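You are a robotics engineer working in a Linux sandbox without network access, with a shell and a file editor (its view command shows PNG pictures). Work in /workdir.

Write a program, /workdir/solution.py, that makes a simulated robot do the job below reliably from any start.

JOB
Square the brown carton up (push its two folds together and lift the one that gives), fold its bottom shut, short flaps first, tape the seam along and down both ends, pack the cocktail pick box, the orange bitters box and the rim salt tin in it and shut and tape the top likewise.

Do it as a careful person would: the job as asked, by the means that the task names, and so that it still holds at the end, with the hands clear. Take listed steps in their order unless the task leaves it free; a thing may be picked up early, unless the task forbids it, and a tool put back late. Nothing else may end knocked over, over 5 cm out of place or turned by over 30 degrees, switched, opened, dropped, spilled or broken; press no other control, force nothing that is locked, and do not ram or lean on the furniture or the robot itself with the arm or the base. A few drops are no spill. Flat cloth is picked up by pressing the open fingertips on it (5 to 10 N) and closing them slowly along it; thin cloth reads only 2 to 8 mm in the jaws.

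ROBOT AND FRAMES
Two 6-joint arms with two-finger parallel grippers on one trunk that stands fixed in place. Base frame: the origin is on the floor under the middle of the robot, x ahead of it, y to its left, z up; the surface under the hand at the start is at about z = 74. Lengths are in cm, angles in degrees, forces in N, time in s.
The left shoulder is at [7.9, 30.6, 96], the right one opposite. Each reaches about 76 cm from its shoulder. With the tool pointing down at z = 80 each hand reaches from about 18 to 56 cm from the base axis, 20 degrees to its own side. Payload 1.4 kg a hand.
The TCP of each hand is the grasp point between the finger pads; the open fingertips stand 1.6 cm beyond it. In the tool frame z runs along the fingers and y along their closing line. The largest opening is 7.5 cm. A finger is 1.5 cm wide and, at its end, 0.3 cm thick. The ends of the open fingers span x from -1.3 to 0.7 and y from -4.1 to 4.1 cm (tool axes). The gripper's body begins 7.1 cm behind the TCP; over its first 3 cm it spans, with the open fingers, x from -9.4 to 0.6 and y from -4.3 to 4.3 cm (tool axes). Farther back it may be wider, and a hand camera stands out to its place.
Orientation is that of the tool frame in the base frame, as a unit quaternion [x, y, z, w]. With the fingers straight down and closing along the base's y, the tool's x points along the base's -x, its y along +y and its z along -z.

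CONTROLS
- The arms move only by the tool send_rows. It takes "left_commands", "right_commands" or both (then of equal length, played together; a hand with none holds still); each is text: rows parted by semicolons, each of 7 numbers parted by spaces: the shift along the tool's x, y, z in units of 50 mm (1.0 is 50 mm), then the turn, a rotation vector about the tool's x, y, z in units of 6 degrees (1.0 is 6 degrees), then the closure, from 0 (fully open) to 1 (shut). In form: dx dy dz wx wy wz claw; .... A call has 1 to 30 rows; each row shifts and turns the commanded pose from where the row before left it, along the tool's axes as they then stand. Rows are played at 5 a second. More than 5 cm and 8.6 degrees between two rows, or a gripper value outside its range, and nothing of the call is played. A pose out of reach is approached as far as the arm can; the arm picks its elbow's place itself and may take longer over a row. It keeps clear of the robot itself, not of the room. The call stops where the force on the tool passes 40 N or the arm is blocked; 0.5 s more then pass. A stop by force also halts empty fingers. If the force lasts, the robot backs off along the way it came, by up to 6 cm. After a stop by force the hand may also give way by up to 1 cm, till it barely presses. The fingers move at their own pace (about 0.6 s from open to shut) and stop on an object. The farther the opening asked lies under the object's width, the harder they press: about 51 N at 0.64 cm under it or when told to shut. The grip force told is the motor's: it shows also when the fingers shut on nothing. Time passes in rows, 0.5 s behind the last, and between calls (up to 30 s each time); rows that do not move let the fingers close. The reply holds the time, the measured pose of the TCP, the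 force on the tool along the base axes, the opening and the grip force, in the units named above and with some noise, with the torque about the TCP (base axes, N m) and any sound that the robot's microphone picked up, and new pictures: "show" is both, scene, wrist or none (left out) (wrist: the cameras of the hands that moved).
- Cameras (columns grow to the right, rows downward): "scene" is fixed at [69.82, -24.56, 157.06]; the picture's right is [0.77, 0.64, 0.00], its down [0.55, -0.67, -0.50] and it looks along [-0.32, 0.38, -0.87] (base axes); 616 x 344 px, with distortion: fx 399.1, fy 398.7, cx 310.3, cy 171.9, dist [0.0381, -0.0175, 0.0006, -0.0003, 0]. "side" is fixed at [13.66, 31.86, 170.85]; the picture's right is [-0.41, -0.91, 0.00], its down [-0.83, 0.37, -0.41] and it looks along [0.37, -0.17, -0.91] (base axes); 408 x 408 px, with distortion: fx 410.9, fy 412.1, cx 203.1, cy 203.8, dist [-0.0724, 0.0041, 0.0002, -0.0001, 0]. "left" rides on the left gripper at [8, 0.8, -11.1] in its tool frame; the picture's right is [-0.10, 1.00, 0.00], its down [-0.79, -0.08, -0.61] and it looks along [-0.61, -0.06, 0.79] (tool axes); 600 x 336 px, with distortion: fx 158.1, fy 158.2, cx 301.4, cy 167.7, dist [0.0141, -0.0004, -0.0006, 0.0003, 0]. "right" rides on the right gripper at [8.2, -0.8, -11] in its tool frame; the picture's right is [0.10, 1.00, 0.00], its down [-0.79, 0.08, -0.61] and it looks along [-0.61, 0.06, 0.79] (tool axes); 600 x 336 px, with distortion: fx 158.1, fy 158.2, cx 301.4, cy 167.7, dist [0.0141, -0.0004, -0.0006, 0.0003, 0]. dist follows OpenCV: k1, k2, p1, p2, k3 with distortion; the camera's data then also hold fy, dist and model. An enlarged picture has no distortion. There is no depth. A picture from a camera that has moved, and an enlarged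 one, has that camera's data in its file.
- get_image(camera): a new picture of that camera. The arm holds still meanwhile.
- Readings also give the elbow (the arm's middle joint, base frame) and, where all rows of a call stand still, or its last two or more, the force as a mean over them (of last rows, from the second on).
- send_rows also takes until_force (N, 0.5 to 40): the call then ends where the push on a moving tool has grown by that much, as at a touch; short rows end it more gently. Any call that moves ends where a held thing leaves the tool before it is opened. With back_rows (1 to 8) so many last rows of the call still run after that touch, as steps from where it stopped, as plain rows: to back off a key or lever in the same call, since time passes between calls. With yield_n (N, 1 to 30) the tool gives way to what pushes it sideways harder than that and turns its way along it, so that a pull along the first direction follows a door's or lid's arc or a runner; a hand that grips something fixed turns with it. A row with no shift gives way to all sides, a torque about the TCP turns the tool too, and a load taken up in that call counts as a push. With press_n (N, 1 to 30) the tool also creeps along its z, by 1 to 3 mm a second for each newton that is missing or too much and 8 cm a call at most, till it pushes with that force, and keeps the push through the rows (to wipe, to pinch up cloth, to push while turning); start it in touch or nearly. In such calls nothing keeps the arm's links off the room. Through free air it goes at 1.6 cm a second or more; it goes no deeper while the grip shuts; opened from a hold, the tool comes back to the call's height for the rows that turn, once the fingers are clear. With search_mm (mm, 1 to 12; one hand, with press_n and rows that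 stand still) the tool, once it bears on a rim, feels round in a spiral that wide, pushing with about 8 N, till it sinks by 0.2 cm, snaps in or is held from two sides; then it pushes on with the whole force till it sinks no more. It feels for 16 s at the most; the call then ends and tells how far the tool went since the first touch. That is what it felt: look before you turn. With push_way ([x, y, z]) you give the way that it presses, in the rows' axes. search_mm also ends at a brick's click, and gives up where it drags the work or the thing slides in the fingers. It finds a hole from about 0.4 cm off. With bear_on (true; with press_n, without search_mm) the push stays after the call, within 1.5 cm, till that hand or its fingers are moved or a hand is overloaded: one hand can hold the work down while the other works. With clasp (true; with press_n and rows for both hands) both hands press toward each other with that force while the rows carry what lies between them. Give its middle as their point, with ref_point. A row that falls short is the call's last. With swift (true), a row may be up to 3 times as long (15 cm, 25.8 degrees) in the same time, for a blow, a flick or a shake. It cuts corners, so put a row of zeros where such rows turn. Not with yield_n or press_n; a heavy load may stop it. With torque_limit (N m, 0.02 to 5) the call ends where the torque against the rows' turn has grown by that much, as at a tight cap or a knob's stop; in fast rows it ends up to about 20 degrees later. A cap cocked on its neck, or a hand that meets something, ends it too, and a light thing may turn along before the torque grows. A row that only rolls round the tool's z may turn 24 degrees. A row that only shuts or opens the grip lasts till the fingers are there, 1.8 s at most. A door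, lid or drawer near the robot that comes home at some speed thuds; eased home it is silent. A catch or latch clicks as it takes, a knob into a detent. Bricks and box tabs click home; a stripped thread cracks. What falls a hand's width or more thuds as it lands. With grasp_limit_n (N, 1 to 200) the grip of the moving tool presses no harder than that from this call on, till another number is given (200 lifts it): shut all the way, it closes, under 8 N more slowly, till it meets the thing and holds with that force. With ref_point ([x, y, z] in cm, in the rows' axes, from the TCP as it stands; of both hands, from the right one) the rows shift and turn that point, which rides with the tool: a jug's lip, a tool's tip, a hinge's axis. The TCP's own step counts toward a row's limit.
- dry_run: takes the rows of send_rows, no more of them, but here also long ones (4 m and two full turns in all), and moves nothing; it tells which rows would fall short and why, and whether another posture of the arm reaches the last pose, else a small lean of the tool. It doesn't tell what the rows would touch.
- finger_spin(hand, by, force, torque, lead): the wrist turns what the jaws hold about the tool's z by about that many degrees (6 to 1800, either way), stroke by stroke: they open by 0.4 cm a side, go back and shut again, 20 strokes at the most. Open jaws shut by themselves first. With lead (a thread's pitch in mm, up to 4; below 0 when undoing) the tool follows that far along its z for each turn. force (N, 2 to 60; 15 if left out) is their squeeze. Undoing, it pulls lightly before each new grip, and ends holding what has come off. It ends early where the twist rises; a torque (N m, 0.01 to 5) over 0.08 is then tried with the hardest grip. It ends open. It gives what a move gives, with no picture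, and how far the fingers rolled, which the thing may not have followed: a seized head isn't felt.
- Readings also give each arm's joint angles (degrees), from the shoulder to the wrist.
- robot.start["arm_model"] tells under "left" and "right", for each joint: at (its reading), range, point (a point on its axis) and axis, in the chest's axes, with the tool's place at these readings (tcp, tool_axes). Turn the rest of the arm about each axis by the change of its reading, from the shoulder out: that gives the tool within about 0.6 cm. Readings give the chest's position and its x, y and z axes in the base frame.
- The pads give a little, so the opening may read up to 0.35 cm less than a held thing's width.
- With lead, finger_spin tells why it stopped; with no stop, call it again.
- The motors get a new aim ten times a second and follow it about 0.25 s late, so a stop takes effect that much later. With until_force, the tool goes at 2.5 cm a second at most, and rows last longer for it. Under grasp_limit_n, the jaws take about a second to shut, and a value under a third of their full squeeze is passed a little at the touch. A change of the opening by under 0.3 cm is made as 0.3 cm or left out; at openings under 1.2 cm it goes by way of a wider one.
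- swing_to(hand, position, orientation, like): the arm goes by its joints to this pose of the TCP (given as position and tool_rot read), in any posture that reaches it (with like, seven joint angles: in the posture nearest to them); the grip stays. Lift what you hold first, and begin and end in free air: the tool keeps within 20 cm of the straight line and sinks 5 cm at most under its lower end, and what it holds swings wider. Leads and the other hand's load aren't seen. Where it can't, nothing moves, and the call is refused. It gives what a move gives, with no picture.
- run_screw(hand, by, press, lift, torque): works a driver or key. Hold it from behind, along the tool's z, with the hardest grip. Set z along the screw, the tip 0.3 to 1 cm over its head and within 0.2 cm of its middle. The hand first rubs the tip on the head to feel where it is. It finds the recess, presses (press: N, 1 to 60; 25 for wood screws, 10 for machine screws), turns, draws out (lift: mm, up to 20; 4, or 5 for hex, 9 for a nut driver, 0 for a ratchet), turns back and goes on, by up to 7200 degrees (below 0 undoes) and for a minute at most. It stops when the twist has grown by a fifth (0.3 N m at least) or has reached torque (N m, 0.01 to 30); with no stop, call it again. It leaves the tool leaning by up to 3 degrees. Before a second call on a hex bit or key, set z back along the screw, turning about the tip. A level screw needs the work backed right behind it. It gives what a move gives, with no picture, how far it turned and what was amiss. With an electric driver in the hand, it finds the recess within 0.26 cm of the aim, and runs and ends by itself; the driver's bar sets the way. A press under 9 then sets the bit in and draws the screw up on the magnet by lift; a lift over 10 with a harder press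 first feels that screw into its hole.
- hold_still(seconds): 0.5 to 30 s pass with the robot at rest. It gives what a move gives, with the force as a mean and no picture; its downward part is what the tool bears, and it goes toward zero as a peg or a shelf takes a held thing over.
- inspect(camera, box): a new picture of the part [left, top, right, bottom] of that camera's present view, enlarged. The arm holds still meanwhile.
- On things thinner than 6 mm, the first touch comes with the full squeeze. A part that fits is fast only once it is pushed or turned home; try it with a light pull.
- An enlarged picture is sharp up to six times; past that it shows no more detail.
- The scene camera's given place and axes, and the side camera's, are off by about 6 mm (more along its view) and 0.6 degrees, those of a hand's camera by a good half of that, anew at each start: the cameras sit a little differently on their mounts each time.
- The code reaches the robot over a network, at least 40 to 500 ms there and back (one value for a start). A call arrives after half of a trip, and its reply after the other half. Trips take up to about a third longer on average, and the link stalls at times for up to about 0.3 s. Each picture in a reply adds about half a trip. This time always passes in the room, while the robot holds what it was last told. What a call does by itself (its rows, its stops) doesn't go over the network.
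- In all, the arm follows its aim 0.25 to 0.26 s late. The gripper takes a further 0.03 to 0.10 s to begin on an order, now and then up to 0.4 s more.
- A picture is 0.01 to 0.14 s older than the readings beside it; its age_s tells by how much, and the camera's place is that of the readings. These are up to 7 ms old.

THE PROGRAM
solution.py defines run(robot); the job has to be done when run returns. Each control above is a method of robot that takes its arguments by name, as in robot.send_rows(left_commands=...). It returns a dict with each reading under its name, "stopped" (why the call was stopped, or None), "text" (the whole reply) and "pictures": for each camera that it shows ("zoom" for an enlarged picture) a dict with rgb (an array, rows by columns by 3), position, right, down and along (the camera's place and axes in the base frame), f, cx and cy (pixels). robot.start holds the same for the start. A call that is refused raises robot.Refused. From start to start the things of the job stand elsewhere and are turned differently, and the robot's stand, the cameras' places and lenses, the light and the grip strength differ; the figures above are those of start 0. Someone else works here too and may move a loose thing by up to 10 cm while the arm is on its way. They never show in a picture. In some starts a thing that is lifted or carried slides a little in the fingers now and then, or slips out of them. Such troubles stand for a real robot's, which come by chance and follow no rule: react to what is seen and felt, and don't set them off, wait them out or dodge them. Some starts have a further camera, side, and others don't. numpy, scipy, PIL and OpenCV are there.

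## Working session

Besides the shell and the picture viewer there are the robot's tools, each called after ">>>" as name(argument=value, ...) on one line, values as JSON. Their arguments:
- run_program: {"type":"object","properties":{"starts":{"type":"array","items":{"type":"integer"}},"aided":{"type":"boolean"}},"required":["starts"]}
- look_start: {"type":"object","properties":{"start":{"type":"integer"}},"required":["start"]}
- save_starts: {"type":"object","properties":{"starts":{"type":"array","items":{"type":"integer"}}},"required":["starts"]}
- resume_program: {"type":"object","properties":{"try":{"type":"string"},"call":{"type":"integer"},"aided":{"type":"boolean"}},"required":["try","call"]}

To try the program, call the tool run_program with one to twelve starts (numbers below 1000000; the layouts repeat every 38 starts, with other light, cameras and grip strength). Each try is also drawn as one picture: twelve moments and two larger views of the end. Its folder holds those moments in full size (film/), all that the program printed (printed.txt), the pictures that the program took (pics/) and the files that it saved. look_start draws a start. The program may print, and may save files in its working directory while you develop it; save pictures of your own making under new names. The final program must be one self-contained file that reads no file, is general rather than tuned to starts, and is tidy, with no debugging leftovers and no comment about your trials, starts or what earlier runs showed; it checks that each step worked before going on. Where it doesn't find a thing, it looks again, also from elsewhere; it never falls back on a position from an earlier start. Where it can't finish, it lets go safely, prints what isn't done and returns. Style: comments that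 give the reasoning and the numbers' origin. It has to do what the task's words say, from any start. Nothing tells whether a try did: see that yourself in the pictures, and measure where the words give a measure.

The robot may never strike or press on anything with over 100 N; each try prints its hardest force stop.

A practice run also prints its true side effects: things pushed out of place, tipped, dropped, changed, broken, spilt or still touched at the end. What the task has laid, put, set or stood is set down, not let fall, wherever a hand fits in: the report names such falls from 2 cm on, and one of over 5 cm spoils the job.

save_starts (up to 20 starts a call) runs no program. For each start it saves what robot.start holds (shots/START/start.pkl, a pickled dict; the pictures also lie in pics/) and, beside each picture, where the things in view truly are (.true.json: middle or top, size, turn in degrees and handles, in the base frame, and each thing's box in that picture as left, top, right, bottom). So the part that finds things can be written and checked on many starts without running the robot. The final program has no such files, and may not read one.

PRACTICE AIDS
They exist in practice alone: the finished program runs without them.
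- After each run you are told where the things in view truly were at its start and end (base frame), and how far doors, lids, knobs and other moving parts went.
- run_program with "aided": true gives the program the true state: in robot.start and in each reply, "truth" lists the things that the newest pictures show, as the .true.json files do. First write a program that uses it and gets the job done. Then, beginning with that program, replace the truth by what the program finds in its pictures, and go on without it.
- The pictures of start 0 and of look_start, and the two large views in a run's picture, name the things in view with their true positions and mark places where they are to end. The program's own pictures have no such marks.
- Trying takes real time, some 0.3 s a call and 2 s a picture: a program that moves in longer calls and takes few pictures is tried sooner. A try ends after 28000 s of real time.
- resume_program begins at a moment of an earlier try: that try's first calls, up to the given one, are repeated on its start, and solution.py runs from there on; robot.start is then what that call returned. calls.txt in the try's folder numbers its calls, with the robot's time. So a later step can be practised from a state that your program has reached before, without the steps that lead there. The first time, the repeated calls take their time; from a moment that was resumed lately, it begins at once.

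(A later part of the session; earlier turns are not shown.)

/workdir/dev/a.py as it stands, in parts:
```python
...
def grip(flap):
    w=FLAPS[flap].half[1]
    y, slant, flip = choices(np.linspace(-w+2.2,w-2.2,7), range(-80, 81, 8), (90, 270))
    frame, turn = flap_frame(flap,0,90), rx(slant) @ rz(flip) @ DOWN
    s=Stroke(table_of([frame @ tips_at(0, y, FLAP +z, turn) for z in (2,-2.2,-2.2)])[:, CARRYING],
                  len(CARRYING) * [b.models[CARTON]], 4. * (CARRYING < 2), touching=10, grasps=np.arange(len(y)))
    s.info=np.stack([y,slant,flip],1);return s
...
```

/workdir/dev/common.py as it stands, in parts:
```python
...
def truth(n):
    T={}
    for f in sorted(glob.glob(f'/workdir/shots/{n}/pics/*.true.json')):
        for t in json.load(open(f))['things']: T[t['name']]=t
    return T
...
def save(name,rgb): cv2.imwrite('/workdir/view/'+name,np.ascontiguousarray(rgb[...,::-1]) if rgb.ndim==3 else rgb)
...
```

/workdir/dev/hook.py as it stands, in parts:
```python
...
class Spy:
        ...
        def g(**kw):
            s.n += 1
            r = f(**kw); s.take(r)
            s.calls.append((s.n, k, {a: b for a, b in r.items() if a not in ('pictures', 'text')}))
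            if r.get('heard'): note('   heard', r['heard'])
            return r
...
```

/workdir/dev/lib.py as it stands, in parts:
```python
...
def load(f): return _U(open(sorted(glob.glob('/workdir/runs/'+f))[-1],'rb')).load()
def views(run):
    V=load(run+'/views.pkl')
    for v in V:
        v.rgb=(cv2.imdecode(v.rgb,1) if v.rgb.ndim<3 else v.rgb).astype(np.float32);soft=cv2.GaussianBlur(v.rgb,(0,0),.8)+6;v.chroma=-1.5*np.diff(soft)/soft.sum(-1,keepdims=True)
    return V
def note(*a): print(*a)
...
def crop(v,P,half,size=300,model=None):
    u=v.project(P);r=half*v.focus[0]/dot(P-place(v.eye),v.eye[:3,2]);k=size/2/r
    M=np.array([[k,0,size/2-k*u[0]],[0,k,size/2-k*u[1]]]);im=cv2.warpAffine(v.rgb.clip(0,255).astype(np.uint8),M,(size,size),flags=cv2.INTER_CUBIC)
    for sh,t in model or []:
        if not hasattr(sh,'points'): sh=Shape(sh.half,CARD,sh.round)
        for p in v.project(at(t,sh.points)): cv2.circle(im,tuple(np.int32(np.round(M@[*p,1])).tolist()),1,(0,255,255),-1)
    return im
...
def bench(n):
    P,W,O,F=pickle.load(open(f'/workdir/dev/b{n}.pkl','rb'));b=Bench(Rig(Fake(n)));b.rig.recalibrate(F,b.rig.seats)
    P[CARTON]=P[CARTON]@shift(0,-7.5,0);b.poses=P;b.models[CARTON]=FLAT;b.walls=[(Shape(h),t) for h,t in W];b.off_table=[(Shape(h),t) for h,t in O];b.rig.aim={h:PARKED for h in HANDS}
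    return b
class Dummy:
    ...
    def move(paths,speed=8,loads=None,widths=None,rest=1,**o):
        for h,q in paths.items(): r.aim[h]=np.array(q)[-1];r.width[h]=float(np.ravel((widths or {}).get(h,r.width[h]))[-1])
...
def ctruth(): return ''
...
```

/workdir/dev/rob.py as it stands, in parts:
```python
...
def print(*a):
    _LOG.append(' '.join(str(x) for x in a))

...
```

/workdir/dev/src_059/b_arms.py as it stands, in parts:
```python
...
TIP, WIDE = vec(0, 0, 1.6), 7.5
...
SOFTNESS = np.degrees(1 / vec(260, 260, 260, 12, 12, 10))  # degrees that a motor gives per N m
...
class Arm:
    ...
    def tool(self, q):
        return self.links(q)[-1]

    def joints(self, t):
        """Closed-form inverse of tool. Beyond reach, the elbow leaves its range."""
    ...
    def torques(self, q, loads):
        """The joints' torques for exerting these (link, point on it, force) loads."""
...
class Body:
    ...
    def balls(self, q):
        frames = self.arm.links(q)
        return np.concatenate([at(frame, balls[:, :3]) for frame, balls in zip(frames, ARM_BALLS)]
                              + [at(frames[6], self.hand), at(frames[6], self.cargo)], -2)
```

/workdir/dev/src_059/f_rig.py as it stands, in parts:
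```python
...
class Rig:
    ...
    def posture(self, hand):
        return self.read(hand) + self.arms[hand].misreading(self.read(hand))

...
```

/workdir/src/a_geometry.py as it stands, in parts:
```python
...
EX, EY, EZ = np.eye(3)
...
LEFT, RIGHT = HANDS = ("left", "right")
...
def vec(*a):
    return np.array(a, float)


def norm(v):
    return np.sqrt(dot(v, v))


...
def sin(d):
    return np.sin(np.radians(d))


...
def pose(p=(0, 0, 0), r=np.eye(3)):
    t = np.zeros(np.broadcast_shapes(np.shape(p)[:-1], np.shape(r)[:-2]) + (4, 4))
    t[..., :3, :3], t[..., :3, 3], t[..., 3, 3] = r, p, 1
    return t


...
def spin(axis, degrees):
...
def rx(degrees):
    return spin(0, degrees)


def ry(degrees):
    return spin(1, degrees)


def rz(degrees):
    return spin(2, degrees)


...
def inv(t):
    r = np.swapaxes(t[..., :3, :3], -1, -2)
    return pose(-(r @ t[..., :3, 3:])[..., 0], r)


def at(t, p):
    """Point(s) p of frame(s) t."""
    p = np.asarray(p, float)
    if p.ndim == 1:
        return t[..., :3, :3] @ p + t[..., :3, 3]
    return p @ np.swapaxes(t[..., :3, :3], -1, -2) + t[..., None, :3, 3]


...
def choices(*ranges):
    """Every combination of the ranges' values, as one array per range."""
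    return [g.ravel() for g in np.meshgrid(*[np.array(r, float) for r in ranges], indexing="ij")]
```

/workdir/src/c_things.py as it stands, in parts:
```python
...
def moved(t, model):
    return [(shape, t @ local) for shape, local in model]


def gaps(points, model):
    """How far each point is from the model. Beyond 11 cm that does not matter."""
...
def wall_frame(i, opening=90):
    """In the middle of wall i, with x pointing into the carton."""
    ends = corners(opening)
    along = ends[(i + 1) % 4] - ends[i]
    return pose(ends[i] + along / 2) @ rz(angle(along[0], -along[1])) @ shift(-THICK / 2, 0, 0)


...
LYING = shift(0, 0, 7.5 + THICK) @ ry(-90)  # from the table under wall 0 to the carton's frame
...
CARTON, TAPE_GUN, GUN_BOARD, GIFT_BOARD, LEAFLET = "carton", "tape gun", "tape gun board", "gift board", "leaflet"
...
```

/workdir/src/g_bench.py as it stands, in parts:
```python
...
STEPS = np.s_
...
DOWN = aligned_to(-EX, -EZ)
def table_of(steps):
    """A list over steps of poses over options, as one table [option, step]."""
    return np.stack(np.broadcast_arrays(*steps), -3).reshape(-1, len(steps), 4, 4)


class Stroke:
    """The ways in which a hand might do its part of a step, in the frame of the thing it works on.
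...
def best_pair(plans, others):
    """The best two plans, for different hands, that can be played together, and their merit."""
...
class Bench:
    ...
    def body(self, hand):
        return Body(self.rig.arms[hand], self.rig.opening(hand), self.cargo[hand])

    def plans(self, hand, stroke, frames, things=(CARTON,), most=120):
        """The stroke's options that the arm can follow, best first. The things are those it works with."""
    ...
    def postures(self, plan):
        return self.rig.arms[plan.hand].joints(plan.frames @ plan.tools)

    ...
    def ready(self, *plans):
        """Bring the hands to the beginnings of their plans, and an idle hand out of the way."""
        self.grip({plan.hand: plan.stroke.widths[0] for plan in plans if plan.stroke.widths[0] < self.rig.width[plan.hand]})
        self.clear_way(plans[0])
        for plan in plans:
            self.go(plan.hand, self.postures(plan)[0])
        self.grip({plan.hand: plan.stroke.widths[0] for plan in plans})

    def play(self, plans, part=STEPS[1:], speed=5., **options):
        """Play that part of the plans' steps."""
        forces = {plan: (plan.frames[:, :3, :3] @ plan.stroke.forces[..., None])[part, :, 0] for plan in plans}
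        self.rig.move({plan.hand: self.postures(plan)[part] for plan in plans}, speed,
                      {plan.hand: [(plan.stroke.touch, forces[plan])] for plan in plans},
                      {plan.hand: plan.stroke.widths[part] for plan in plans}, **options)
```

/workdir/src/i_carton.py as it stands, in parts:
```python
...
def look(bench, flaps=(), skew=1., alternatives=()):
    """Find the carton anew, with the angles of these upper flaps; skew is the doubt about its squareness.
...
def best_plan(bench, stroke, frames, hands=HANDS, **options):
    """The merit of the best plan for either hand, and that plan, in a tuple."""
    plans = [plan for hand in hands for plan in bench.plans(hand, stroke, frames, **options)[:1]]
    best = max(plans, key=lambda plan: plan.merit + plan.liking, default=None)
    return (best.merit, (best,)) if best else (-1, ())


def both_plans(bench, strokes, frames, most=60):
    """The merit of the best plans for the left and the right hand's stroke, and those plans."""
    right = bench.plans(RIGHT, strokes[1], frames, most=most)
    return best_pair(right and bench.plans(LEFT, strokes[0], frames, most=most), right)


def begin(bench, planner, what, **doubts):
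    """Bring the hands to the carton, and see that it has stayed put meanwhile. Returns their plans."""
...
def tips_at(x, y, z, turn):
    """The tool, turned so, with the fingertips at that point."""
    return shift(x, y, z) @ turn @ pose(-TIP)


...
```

```bash
cd /workdir/dev && cut -c1-200 ../runs/063_start6/log.txt
```

```text
81 position -1 1 (array([35.,  0.]), 0, 0)
81 carry it 1.00 ['left', 'right']
88 look [8.2] [-0. -0.] 88.87 [] err [-0.6 -0.1 -0. ] 0.7 |C 32.4 0.2 74.2 y -90.0 t 0 W 88 b 0 0 0 0 t 0 0 0 0
90 |C 32.4 0.1 74.2 y -90.0 t 0 W 90 b 0 0 0 0 t 0 0 0 0
91 |C 33.2 0.1 74.2 y -89.0 t 0 W 91 b 0 0 0 0 t 0 0 0 0
98 look [8.2 7.7] [-2.4 -0.2] 89.53 [] err [-0.6 -0.1 -0. ] 0.6 |C 33.2 0.0 74.2 y -89.0 t 0 W 89 b 0 0 0 0 t 0 0 0 0
98 position -1 1 (array([35.,  0.]), 0, 0)
98 carry it 1.00 ['left', 'right']
104 look [7.9] [-0. -0.] 89.70 [] err [-0.6 -0.1 -0. ] 0.7 |C 33.2 0.0 74.2 y -89.0 t 0 W 89 b 0 0 0 0 t 0 0 0 0
106 |C 33.2 -0.1 74.2 y -89.0 t 0 W 90 b 0 0 0 0 t 0 0 0 0
107 |C 33.7 0.0 74.2 y -89.0 t 0 W 91 b 0 0 0 0 t 0 0 0 0
114 look [8.2 7.7] [-1.9 -0.3] 89.56 [] err [-0.6 -0.1 -0. ] 0.7 |C 33.7 -0.1 74.2 y -89.0 t 0 W 89 b 0 0 0 0 t 0 0 0 0
114 position -1 1 (array([35.,  0.]), 0, 0)
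114 carry it 1.00 ['left', 'right']
120 look [8.3] [ 0. -0.] 89.74 [] err [-0.6 -0.1 -0. ] 0.7 |C 33.7 -0.1 74.2 y -89.0 t 0 W 89 b 0 0 0 0 t 0 0 0 0
122 |C 33.7 -0.2 74.2 y -89.0 t 0 W 90 b 0 0 0 0 t 0 0 0 0
123 |C 34.0 0.0 74.2 y -89.0 t 0 W 91 b 0 0 0 0 t 0 0 0 0
130 look [8.4 7.9] [-1.6 -0.2] 89.56 [] err [-0.6 -0.1 -0. ] 0.7 |C 34.0 0.0 74.2 y -89.0 t 0 W 89 b 0 0 0 0 t 0 0 0 0
130 position -1 1 (array([35.,  0.]), 1, 1)
130 carry it 1.00 ['left', 'right']
136 look [8.2] [-0. -0.] 89.67 [] err [-0.6 -0.1 -0. ] 0.7 |C 34.0 0.0 74.2 y -89.0 t 0 W 89 b 0 0 0 0 t 0 0 0 0
138 |C 34.0 -0.1 74.2 y -89.0 t 0 W 90 b 0 0 0 0 t 0 0 0 0
139 |C 34.2 0.0 74.2 y -88.0 t 0 W 91 b 0 0 0 0 t 0 0 0 0
146 look [8.4 7.9] [-1.4 -0.2] 89.56 [] err [-0.6 -0.1 -0. ] 0.7 |C 34.2 0.0 74.2 y -88.0 t 0 W 89 b 0 0 0 0 t 0 0 0 0
146 position -1 1 (array([35.,  0.]), 1, 1)
146 carry it 1.00 ['left', 'right']
152 look [8.3] [-0. -0.] 89.59 [] err [-0.6 -0.1 -0. ] 0.7 |C 34.2 0.0 74.2 y -88.0 t 0 W 89 b 0 0 0 0 t 0 0 0 0
154 |C 34.2 -0.2 74.2 y -88.0 t 0 W 90 b 0 0 0 0 t 0 0 0 0
155 |C 34.3 -0.1 74.2 y -88.0 t 0 W 91 b 0 0 0 0 t 0 0 0 0
162 look [8.3 7.8] [-1.3 -0.3] 89.71 [] err [-0.6 -0.1 -0. ] 0.7 |C 34.3 -0.1 74.2 y -88.0 t 0 W 89 b 0 0 0 0 t 0 0 0 0
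162 x 0.63 ['right']
169 look [6.8] [-0.   0.1] 89.35 [] err [-0.6 -0.  -0. ] 0.6 |C 34.3 -0.1 74.2 y -88.0 t 0 W 89 b 0 0 0 0 t 0 0 0 0
169 right [  6.  -10.7  11.3] [-0.6  0.  -0.8] -57.85
170 |C 36.0 0.5 74.2 y -84.0 t 0 W 88 b 0 0 0 0 t 0 - 0 0
171 0.00 |C 36.1 0.5 74.2 y -83.0 t 0 W 88 b 0 0 0 0 t 0 - 0 0
172 3 [0.  0.2 0.1] |C 36.1 0.5 74.2 y -83.0 t 0 W 88 b 0 0 0 0 t 0 - 0 0
173 4 [0.2 0.  0. ] |C 36.3 0.5 74.2 y -83.0 t 0 W 88 b 0 0 0 0 t 0 - 0 0
174 5 [0.  0.  0.1] |C 36.3 0.5 74.2 y -83.0 t 0 W 88 b 0 0 0 0 t 0 - 0 0
179 6 [0.1 0.1 0.1] |C 36.3 0.5 74.2 y -83.0 t 0 W 88 b 0 0 0 0 t 0 0 0 0
180 7 [ 0.1 -0.   0. ] |C 36.3 0.5 74.2 y -83.0 t 0 W 88 b 0 0 0 0 t 0 0 0 0
181 8 [0.1 0.  0.1] |C 36.3 0.5 74.2 y -83.0 t 0 W 88 b 0 0 0 0 t 0 0 0 0
182 9 [0.  0.  0.2] |C 36.3 0.5 74.2 y -83.0 t 0 W 88 b 0 0 0 0 t 0 0 0 0
183 10 [0.1 0.  0.1] |C 36.3 0.5 74.2 y -83.0 t 0 W 88 b 0 0 0 0 t 0 0 0 0
184 11 [0.1 0.  0.2] |C 36.3 0.5 74.2 y -83.0 t 0 W 88 b 0 0 0 0 t 0 0 0 0
189 |C 36.3 0.5 74.2 y -83.0 t 0 W 88 b 0 0 0 0 t 0 0 0 0
194 look [1.5 2.2 1.  2.7 2. ] [-1.8  0.2] 96.04 [] err [-0.7  0.2  4.8] 12.9 |C 36.3 0.5 74.2 y -83.0 t 0 W 88 b 0 0 0 0 t 0 0 0 0
194 FAIL look:1301 < main:2339 Trouble('the carton does not look as it should')
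```

```bash
cd /workdir/dev && ./C 063_start6 88 94 | cut -c1-120; ./C 063_start6 105 109 | cut -c1-120; ls ../runs/063_start6/pics | head -8; python3 - <<'E'
from lib import *
V=[v for v in views('063_start6') if v.call<=88]
save('p.png',np.hstack([crop(v,vec(32,0,82),24,340) for v in V[:4]]))
E
```

```text
89 [31.7 11.4 81.3] 6.03 [0 4 0] [ 31.3 -11.4  81.7] 6.06 [ 0 -2  0] C 32.4 0.1 74.2 -90.0 0 89 0 0 0 0 0 0 0 0 
90 [31.8 11.4 81.3] 6.03 [-1  5  0] [ 31.5 -11.3  81.7] 6.06 [-1 -5  0] C 32.4 0.1 74.2 -90.0 0 90 0 0 0 0 0 0 0 0 
91 [35.2 11.5 81.4] 6.03 [-2  6  1] [ 34.7 -11.2  81.7] 6.06 [ 1 -6  0] C 33.2 0.1 74.2 -89.0 0 91 0 0 0 0 0 0 0 0 
92 [35.1 11.5 81.1] 6.03 [0 5 0] [ 34.7 -11.2  81.7] 6.06 [-1 -5  0] C 33.2 0.1 74.2 -89.0 0 91 0 0 0 0 0 0 0 0 
93 [35.  11.5 81.1] 6.03 [1 2 0] [ 34.6 -11.3  81.5] 6.06 [ 1 -2 -1] C 33.2 0.1 74.2 -89.0 0 90 0 0 0 0 0 0 0 0 
94 [35.2 13.1 81.7] 6.03 [1 0 0] [ 34.9 -13.   81.7] 6.06 [0 0 0] C 33.2 0.0 74.2 -89.0 0 89 0 0 0 0 0 0 0 0 
105 [32.5 11.3 81.3] 6.03 [-1  4  0] [ 32.3 -11.6  81.6] 6.06 [ 0 -4  0] C 33.2 0.0 74.2 -90.0 0 90 0 0 0 0 0 0 0 0 
106 [32.4 11.2 81.4] 6.03 [0 6 0] [ 32.4 -11.5  81.7] 6.06 [-2 -6  0] C 33.2 -0.1 74.2 -89.0 0 90 0 0 0 0 0 0 0 0 
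107 [35.  11.4 81.4] 6.03 [-2  5  0] [ 34.8 -11.3  81.7] 6.06 [-1 -6  0] C 33.7 0.0 74.2 -89.0 0 91 0 0 0 0 0 0 0 0 
108 [34.9 11.4 81.2] 6.03 [-1  5  0] [ 34.8 -11.3  81.6] 6.06 [-1 -4  0] C 33.7 0.0 74.2 -89.0 0 91 0 0 0 0 0 0 0 0 
109 [35.  11.4 81.1] 6.03 [-2  3  1] [ 34.8 -11.4  81.6] 6.06 [ 0 -2  0] C 33.7 0.0 74.2 -89.0 0 91 0 0 0 0 0 0 0 0 
104_right.json
104_right.png
109_scene.json
109_scene.png
110_side.json
110_side.png
111_left.json
111_left.png
```

View /workdir/view/p.png

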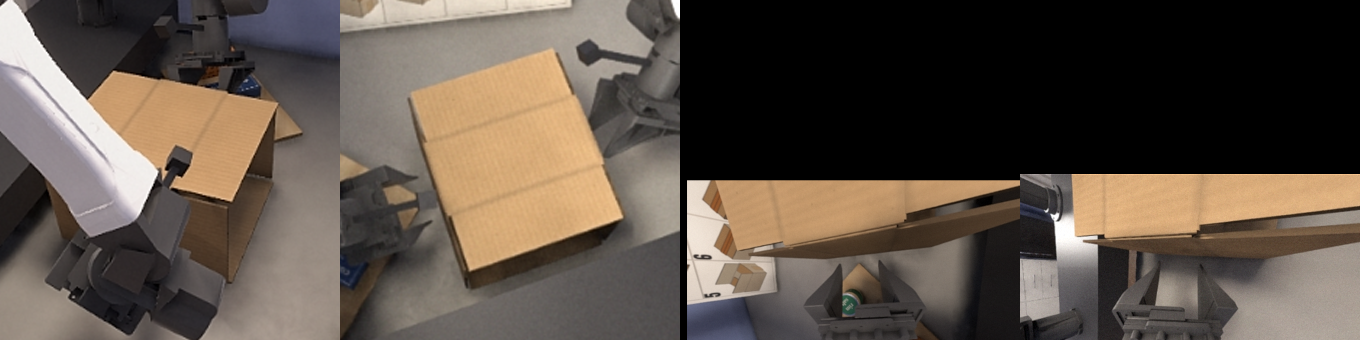

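```bash
cd /workdir/dev && cat > w10.py <<'E'
def main(bench):
    rig=bench.rig;rig.reply=SPY.start
    C=lambda:vec(*SPY.truth['brown carton']['centre'])
    for width,tilts,flips in ((6,[30],[0,180]),(0,[40],[90,270]),(6,[60,66],[0,180])):
        def st(wall):
            around, tilt, flip = choices(range(0, 360, 15), tilts, flips)
            turn, frame = rx(around) @ ry(-tilt) @ rz(flip) @ DOWN, wall_frame(wall, bench.folds["opening"])
            T=table_of([frame @ tips_at(-gap, 0, 0, turn) for gap in (2.5, .6)])
            return Stroke(T, 2 * [bench.models[CARTON]], width, liking=-np.abs(T[:,0,2,2]))
        try: plans=begin(bench,lambda f:both_plans(bench,(st(3),st(1)),f),'x')
        except Trouble as e: note(e);continue
        def go(d,F,speed=4,n=4):
            rig.move({p.hand:rig.arms[p.hand].joints(pose(d)@p.frames[1]@p.tools[1])[None] for p in plans},speed,{p.hand:[(TIP,F*s*p.frames[1][:3,1])] for p,s in zip(plans,(-1,1))},rest=2)
        go(0*EX,0)
        for F,speed in ((1,4),(3,2),(3,12),(5,4),(8,4)):
            go(0*EX,F);f=[rig.reply[h+'_ft_force'][1] for h in HANDS];c=C();go(4*EX,F,speed);c1=C();go(0*EX,F,speed);c2=C();go(2*EZ,F,speed);c3=C();w=ctruth()[:40];go(0*EX,F,speed)
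            note(width,tilts,F,speed,f,'%.1f'%norm(at(rig.tool(LEFT),TIP)-at(rig.tool(RIGHT),TIP)),'%.1f %.1f up %.1f'%((c1-c)[0],(c2-c1)[0],(c3-c2)[2]),w)
            if abs(SPY.truth['brown carton left wall']['now']-89)>9: break
        go(0*EX,0);bench.play(plans,STEPS[:1]);look(bench,skew=5)
E
./B w10.py 062_start6 s2
```

```text
/workdir/runs/062_start6/cp_s2_81.pkl
```

>>> resume_program(try="062_start6", call=81, aided=true)

```text
start 6: the program ran to its end; ended at 311 s after 62 calls; force stops 0; side effects: none; picture: runs/064_start6/film.png
truly, at the start (base frame, cm): brown carton middle [32.6, 0.3, 74.2], turned -90.0 degrees; cocktail pick box middle [31.0, 28.9, 76.0], turned 42.0 degrees; brown carton inside top [28.1, 0.4, 81.8], turned -90.0 degrees; orange bitters box middle [25.0, 35.6, 76.9], turned 42.0 degrees; rim salt tin middle [37.3, 22.0, 76.8], turned 42.0 degrees; gift board middle [31.4, 28.5, 74.4], turned 42.0 degrees; brown carton left bottom flap middle [24.1, 3.4, 74.8], turned to 0.0 degrees (shut 90.0, open 0.0); brown carton front bottom flap middle [23.7, 0.4, 74.2], turned to 0.0 degrees (shut 90.0, open 0.0); brown carton left wall middle [32.6, 3.3, 74.8], turned to 2.0 degrees (shut 90.0, open 0.0); brown carton back bottom flap middle [23.6, -14.6, 75.1], turned to 0.0 degrees (shut 90.0, open 0.0); brown carton back wall middle [32.4, -14.7, 75.1], turned to 178.0 degrees (shut 90.0, open 0.0); brown carton left top flap middle [41.1, 3.3, 74.8], turned to 0.0 degrees (shut 90.0, open 0.0); brown carton front top flap middle [41.4, 0.3, 74.2], turned to 0.0 degrees (shut 90.0, open 0.0); brown carton right bottom flap middle [23.9, -17.6, 74.4], turned to -0.0 degrees (shut 90.0, open 0.0);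 brown carton right wall middle [32.4, -17.7, 74.4], turned to 2.0 degrees (shut 90.0, open 0.0); brown carton back top flap middle [41.3, -14.7, 75.1], turned to 0.0 degrees (shut 90.0, open 0.0)
truly, at the end (base frame, cm): brown carton middle [33.5, 2.0, 74.2], turned -90.0 degrees; cocktail pick box middle [31.0, 28.9, 76.0], turned 42.0 degrees; orange bitters box middle [25.0, 35.6, 76.9], turned 42.0 degrees; rim salt tin middle [37.3, 22.0, 76.8], turned 42.0 degrees; brown carton left wall middle [33.5, 10.9, 81.7], turned to 76.1 degrees (shut 90.0, open 0.0); brown carton right wall middle [33.4, -10.5, 81.6], turned to 76.1 degrees (shut 90.0, open 0.0); brown carton left bottom flap middle [25.0, 10.9, 81.7], turned to 0.0 degrees (shut 90.0, open 0.0); brown carton right bottom flap middle [24.9, -10.5, 81.6], turned to -0.0 degrees (shut 90.0, open 0.0); brown carton left top flap middle [42.0, 10.8, 81.7], turned to 0.0 degrees (shut 90.0, open 0.0); brown carton right top flap middle [41.9, -10.6, 81.6], turned to 0.0 degrees (shut 90.0, open 0.0); brown carton back wall middle [33.5, -1.6, 89.1], turned to 103.9 degrees (shut 90.0, open 0.0); gift board middle [31.4, 28.5, 74.4], turned 42.0 degrees; brown carton back bottom flap middle [24.6, -1.6, 89.1], turned to 0.0 degrees (shut 90.0, open 0.0); brown carton front bottom flap middle [24.6, 2.0, 74.2], turned to 0.1 degrees (shut 90.0, open 0.0); brown carton back top flap middle [42.3, -1.7, 89.1], turned to 0.0 degrees (shut 90.0, open 0.0); brown carton front top flap middle [42.4, 1.9, 74.2], turned to 0.0 degrees (shut 90.0, open 0.0)
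truly, parts that move: brown carton left bottom flap turns from 90 (shut) to 0 (open) degrees: 0 at the start, 0 to 0 on the way, 0 at the end; brown carton front bottom flap turns from 90 (shut) to 0 (open) degrees: 0 at the start, 0 to 0.1 on the way, 0.1 at the end; brown carton left wall turns from 90 (shut) to 0 (open) degrees: 2 at the start, 2 to 88.2 on the way, 76.1 at the end; brown carton back bottom flap turns from 90 (shut) to 0 (open) degrees: 0 at the start, 0 to 0 on the way, 0 at the end; brown carton back wall turns from 90 (shut) to 0 (open) degrees: 178 at the start, 91.8 to 178 on the way, 103.9 at the end; brown carton left top flap turns from 90 (shut) to 0 (open) degrees: 0 at the start, 0 to 0 on the way, 0 at the end; brown carton front top flap turns from 90 (shut) to 0 (open) degrees: 0 at the start, 0 to 0 on the way, 0 at the end; brown carton right bottom flap turns from 90 (shut) to 0 (open) degrees: -0 at the start, -0 to -0 on the way, -0 at the end
```

```bash
cd /workdir/dev && cut -c1-130 ../runs/064_start6/log.txt
```

```text
81 x 1.00 ['left', 'right']
88 look [8.2] [-0. -0.] 88.95 [] err [-0.6 -0.1 -0. ] 0.7 |C 32.4 0.2 74.2 y -90.0 t 0 W 88 b 0 0 0 0 t 0 0 0 0
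94 6 [30] 1 4 [4.1, -3.1] 22.9 0.0 0.0 up 0.0 |C 32.4 0.6 74.2 y -90.0 t 0 W 86 b 0 0 
99 6 [30] 3 2 [5.6, -5.9] 21.7 0.0 -1.5 up 0.3 |C 30.9 2.1 75.9 y -90.0 t 9 W 65 b 0 0 
105 look [8.8] [-1.6  0.1] 74.79 [] err [-0.6 -0.   0. ] 0.7 |C 30.8 2.0 74.2 y -90.0 t 0 W 74 b 0 0 0 0 t 0 0 0 0
105 x 1.00 ['left', 'right']
112 look [9.3] [-0. -0.] 74.88 [] err [-0.6 -0.   0. ] 0.7 |C 30.8 2.0 74.2 y -90.0 t 0 W 74 b 0 0 0 0 t 0 0 0 0
118 0 [40] 1 4 [-0.1, -1.3] 22.1 2.9 -0.4 up 0.0 |C 33.2 2.0 74.2 y -90.0 t 0 W 78 b 0 0 
124 look [9.1] [2.4 0. ] 75.42 [] err [-0.6 -0.  -0. ] 0.7 |C 33.2 2.0 74.2 y -90.0 t 0 W 75 b 0 0 0 0 t 0 0 0 0
124 x 0.47 ['left', 'right']
131 look [8.8] [-0. -0.] 75.34 [] err [-0.6 -0.  -0. ] 0.7 |C 33.2 2.0 74.2 y -90.0 t 0 W 75 b 0 0 0 0 t 0 0 0 0
137 6 [60, 66] 1 4 [3.1, -3.4] 22.5 3.7 -3.3 up 0.3 |C 33.5 1.8 74.5 y -90.0 t 2 W 76 b 0 0 
143 look [8.3] [0.3 0.2] 76.66 [] err [-0.6 -0.  -0. ] 0.7 |C 33.5 2.0 74.2 y -90.0 t 0 W 76 b 0 0 0 0 t 0 0 0 0
```

```bash
cd /workdir/dev && ./C 064_start6 89 100 | cut -c1-104; python3 - <<'E'
from lib import *
calls,_=pickle.load(open('/workdir/runs/064_start6/calls.pkl','rb'));b=load('062_start6/cp_s2*')
r=[r for n,k,r in calls if n==95][0];b.rig.reply=r
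for h in HANDS:
    B=b.body(h);g=gaps(B.balls(b.rig.posture(h)),moved(b.poses[CARTON],b.models[CARTON]))-B.radii
    print(h,[round(float(g[B.part==k].min()),1) for k in range(8)],b.rig.tool(h)[:3,2],b.rig.tool(h)[:3,0],np.int32(b.rig.posture(h)))
    a=b.rig.arms[h];q=b.rig.posture(h)
    print(np.array([at(a.tool(q+a.torques(q,[(6,TIP,f)])*(SOFTNESS+a.flex)),TIP)-at(a.tool(q),TIP) for f in np.eye(3)]).ravel())
E
```

```text
89 [31.6 11.3 81.7] 6.03 [0 1 1] [ 31.5 -11.6  81.7] 6.06 [ 0 -2  0] C 32.4 0.2 74.2 -90.0 0 88 0 0 0 0 
90 [31.7 11.3 81.7] 6.03 [0 4 0] [ 31.5 -11.5  81.7] 6.06 [ 0 -3  0] C 32.4 0.2 74.2 -90.0 0 88 0 0 0 0 
91 [35.8 11.3 81.8] 6.03 [-2  3  1] [ 35.6 -11.6  81.6] 6.06 [-1 -3  0] C 32.4 0.4 74.2 -90.0 0 86 0 0 0
92 [31.6 11.3 81.7] 6.03 [4 2 0] [ 31.5 -11.5  81.6] 6.06 [ 1 -3  0] C 32.4 0.5 74.2 -90.0 0 86 0 0 0 0 
93 [31.7 11.3 83.6] 6.03 [0 2 0] [ 31.5 -11.6  83.5] 6.06 [ 0 -2 -1] C 32.4 0.6 74.2 -90.0 0 86 0 0 0 0 
94 [31.7 11.3 81.8] 6.03 [0 3 1] [ 31.5 -11.5  81.8] 6.06 [ 0 -4  0] C 32.4 0.6 74.2 -90.0 0 85 0 0 0 0 
95 [31.7 11.3 81.7] 6.03 [1 5 0] [ 31.5 -11.5  81.7] 6.06 [ 0 -5  0] C 32.4 0.6 74.2 -90.0 0 85 0 0 0 0 
96 [35.9 10.7 82.2] 6.03 [0 1 1] [ 35.7 -11.1  82.1] 6.06 [-1 -1  0] C 32.4 1.6 75.8 -90.0 9 65 0 0 0 0 
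97 [31.8 10.7 82.1] 6.03 [ 1  0 -1] [ 31.7 -11.1  82. ] 6.06 [ 2 -2 -1] C 30.9 2.1 75.6 -91.0 8 63 0 0 0
98 [31.9 10.6 84.1] 6.03 [0 0 0] [ 31.7 -11.   84.1] 6.06 [ 0 -1 -1] C 30.9 2.1 75.9 -90.0 9 65 0 0 0 0 
99 [31.8 10.7 82.3] 6.03 [-1  1  1] [ 31.7 -11.   82.2] 6.06 [ 0 -1  0] C 30.8 2.1 75.7 -90.0 8 63 0 0 0
100 [31.8 11.1 81.9] 6.03 [0 1 0] [ 31.6 -11.5  81.8] 6.06 [0 0 0] C 30.8 2.0 75.0 -91.0 4 68 0 0 0 0 0 
left [19.1, 21.4, 14.6, 10.0, 8.0, 4.4, 0.2, 0.2] [-0.01 -0.48 -0.88] [-0.01 -0.88  0.48] [ -13   15  136   22  -27 -105]
[ 0.52 -0.03  0.07 -0.03  0.24 -0.19  0.06 -0.19  0.21]
right [18.3, 20.8, 14.5, 10.1, 8.1, 4.5, 0.4, 0.4] [-0.    0.5  -0.86] [0.   0.86 0.5 ] [ 12  13 139  20  29 105]
[0.5  0.02 0.06 0.02 0.22 0.19 0.06 0.19 0.22]
```

```bash
cd /workdir/dev && cat > w11.py <<'E'
def main(bench):
    rig=bench.rig;rig.reply=SPY.start
    K=bench.poses[CARTON];G=inv(LYING);M=2*[bench.models[CARTON]]
    yaw,pitch=choices(range(0,360,20),(0,20))
    hold=Stroke(table_of([G@tips_at(0,-13,z,rz(yaw)@ry(-pitch)@DOWN) for z in (4,1.1)]),M,7.,np.outer([0,-22],LYING[2,:3]))
    H=best_plan(bench,hold,K,[RIGHT])[1];bench.ready(*H);bench.play(H)
    for width,ax,tilt in ((6,1,0),(0,1,0),(6,1,15),(6,1,30),(6,1,45),(6,1,-15),(6,1,-30),(0,0,12),(0,0,25),(0,0,40),(0,0,55)):
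        yaw=np.arange(0,360,10.);turn=rz(yaw)@DOWN@spin(ax,-tilt)
        st=Stroke(table_of([G@tips_at(0,7,z+.6*sin(abs(tilt))*ax,turn) for z in (4,1.1)]),M,float(width),touching=3)
        P=best_pair(bench.plans(LEFT,st,K),list(H))[1]
        if not P: note(width,ax,tilt,'no');continue
        p=P[0];bench.grip({LEFT:width});bench.go(LEFT,bench.postures(p)[0]);T=p.frames@p.tools;d=T[1][:3,ax]
        def go(i,s,F):
            rig.move({LEFT:rig.arms[LEFT].joints(pose(s*d)@T[i])[None]},6,{LEFT:[(TIP,-F*EZ)]},rest=0);f=vec(*rig.reply['left_ft_force']);return vec(f@d,f[2],(at(rig.tool(LEFT),TIP)-at(T[1],TIP))@d)
        try:
            a,b=go(0,2,0),go(0,0,0);go(1,0,0);go(1,0,14);r=[go(1,s,14) for s in (3.5,-3.5,3.5)];go(1,0,14);go(1,0,0);go(0,0,0)
            note(width,ax,tilt,'xz %.1f'%T[1][2,0],'free %.1f'%((b-a)[0]/2),*r,'mu %.2f'%((r[1]-r[2]-b+a)[0]/(r[1]+r[2])[1]),ctruth()[:14])
        except Blocked as e: note(width,ax,tilt,e);go(0,0,0)
E
./B w11.py 062_start1 s1
```

```text
/workdir/runs/062_start1/cp_s1_65.pkl
```

>>> resume_program(try="062_start1", call=65, aided=true)

```text
start 1: the program ran to its end; ended at 354 s after 114 calls; force stops 1, the hardest at 44 N; side effects: carton back is still touched; carton left is still touched; picture: runs/065_start1/film.png
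truly, at the start (base frame, cm): brown carton middle [35.2, 8.2, 74.2], turned -91.0 degrees; cocktail pick box middle [42.6, 41.6, 76.0], turned -11.0 degrees; brown carton inside top [30.8, 8.3, 81.8], turned -91.0 degrees; orange bitters box middle [44.4, 50.4, 76.9], turned -11.0 degrees; rim salt tin middle [40.8, 32.5, 76.8], turned -11.0 degrees; brown carton front bottom flap middle [26.3, 8.4, 74.2], turned to 0.0 degrees (shut 90.0, open 0.0); brown carton left bottom flap middle [26.8, 11.4, 74.8], turned to 0.0 degrees (shut 90.0, open 0.0); brown carton back bottom flap middle [26.0, -6.6, 75.1], turned to 0.0 degrees (shut 90.0, open 0.0); brown carton left wall middle [35.3, 11.2, 74.8], turned to 2.0 degrees (shut 90.0, open 0.0); brown carton back wall middle [34.9, -6.8, 75.1], turned to 178.0 degrees (shut 90.0, open 0.0); brown carton right bottom flap middle [26.3, -9.6, 74.4], turned to -0.0 degrees (shut 90.0, open 0.0); brown carton right wall middle [34.8, -9.8, 74.4], turned to 2.0 degrees (shut 90.0, open 0.0); brown carton left top flap middle [43.8, 11.0, 74.8], turned to 0.0 degrees (shut 90.0, open 0.0); brown carton front top flap middle [44.1, 8.0, 74.2], turned to 0.0 degrees (shut 90.0, open 0.0); brown carton back top flap middle [43.8, -7.0, 75.1], turned to 0.0 degrees (shut 90.0, open 0.0); brown carton right top flap middle [43.3, -10.0, 74.4], turned to -0.0 degrees (shut 90.0, open 0.0)
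truly, at the end (base frame, cm): brown carton middle [36.1, 6.6, 74.2], turned -92.0 degrees; cocktail pick box middle [42.6, 41.6, 76.0], turned -11.0 degrees; brown carton inside top [31.7, 6.8, 81.8], turned -92.0 degrees; orange bitters box middle [44.4, 50.4, 76.9], turned -11.0 degrees; rim salt tin middle [40.8, 32.5, 76.8], turned -11.0 degrees; brown carton left wall middle [36.3, 9.7, 74.8], turned to 2.0 degrees (shut 90.0, open 0.0); brown carton right wall middle [35.4, -11.4, 74.4], turned to 2.0 degrees (shut 90.0, open 0.0); brown carton back wall middle [35.5, -8.3, 75.1], turned to 178.0 degrees (shut 90.0, open 0.0); brown carton left bottom flap middle [27.8, 10.0, 74.8], turned to 0.2 degrees (shut 90.0, open 0.0); brown carton front bottom flap middle [27.3, 7.0, 74.2], turned to 0.1 degrees (shut 90.0, open 0.0); brown carton right bottom flap middle [26.9, -11.0, 74.4], turned to 0.0 degrees (shut 90.0, open 0.0); brown carton right top flap middle [43.9, -11.7, 74.4], turned to 0.0 degrees (shut 90.0, open 0.0); brown carton back bottom flap middle [26.6, -8.0, 75.1], turned to 0.0 degrees (shut 90.0, open 0.0); brown carton back top flap middle [44.4, -8.7, 75.1], turned to 0.0 degrees (shut 90.0, open 0.0); brown carton left top flap middle [44.7, 9.3, 74.8], turned to 0.2 degrees (shut 90.0, open 0.0); brown carton front top flap middle [45.0, 6.3, 74.2], turned to 0.0 degrees (shut 90.0, open 0.0)
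truly, parts that move: brown carton front bottom flap turns from 90 (shut) to 0 (open) degrees: 0 at the start, -0.1 to 0.1 on the way, 0.1 at the end; brown carton left bottom flap turns from 90 (shut) to 0 (open) degrees: 0 at the start, 0 to 0.5 on the way, 0.2 at the end; brown carton back bottom flap turns from 90 (shut) to 0 (open) degrees: 0 at the start, 0 to 0 on the way, 0 at the end; brown carton left wall turns from 90 (shut) to 0 (open) degrees: 2 at the start, 2 to 2 on the way, 2 at the end; brown carton back wall turns from 90 (shut) to 0 (open) degrees: 178 at the start, 178 to 178 on the way, 178 at the end; brown carton right bottom flap turns from 90 (shut) to 0 (open) degrees: -0 at the start, -0 to -0 on the way, 0 at the end; brown carton right wall turns from 90 (shut) to 0 (open) degrees: 2 at the start, 2 to 2 on the way, 2 at the end; brown carton left top flap turns from 90 (shut) to 0 (open) degrees: 0 at the start, 0 to 0.4 on the way, 0.2 at the end
```

```bash
cd /workdir/dev && cut -c1-150 ../runs/065_start1/log.txt
```

```text
80 6 1 0 xz 0.0 free 2.5 [-5.8 21.   0.8] [ 8.2 30.4 -0. ] [-5.7 20.3  0.8] mu 0.18 |C 35.1 8.1 74
91 0 1 0 xz 0.0 free 2.9 [-6.3 11.8  0.6] [ 4.9 25.6 -0.1] [-5.9 11.5  0.6] mu 0.13 |C 35.1 8.1 74
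91 6 1 15 no
104 6 1 30 xz -0.5 free 2.7 [-8.  28.7  0.4] [ 7.  20.1 -0.8] [-8.9 29.1  0.4] mu 0.21 |C 35.3 8.0 74
115 6 1 45 xz -0.7 free 1.4 [-9.  28.1  0.5] [ 0.5 16.7 -3.4] [-0.9 18.4  3.4] mu -0.04 |C 35.5 7.9 74
127 6 1 -15 xz 0.3 free 2.7 [-7.1 19.4  0.9] [ 8.  28.  -0.1] [-7.  19.4  0.9] mu 0.20 |C 35.3 7.8 74
138 6 1 -30 xz 0.5 free 2.4 [-7.7 19.6  0.9] [ 8.3 26.6 -0.2] [-7.9 20.5  0.9] mu 0.24 |C 35.3 7.7 74
151 0 0 12 xz -0.0 free 0.6 [-8.8 27.1  0.4] [ 6.9 11.3 -1.7] [-11.6  30.   -0.7] mu 0.42 |C 35.6 7.7 74
159 0 0 25 stopped in row 7 (left hand): the force on the tool passed its limit at 44 N (the readings are from after the stop); the commanded pose is 
171 0 0 40 xz -0.0 free 0.3 [-9.  27.2  1.2] [ 6.2 15.3 -1.8] [-11.2  26.1   0.5] mu 0.41 |C 36.3 6.6 74
178 0 0 55 row 8 (row 8: the arm would meet the robot's body; short by 0.4 cm and 0.0 degrees)
```

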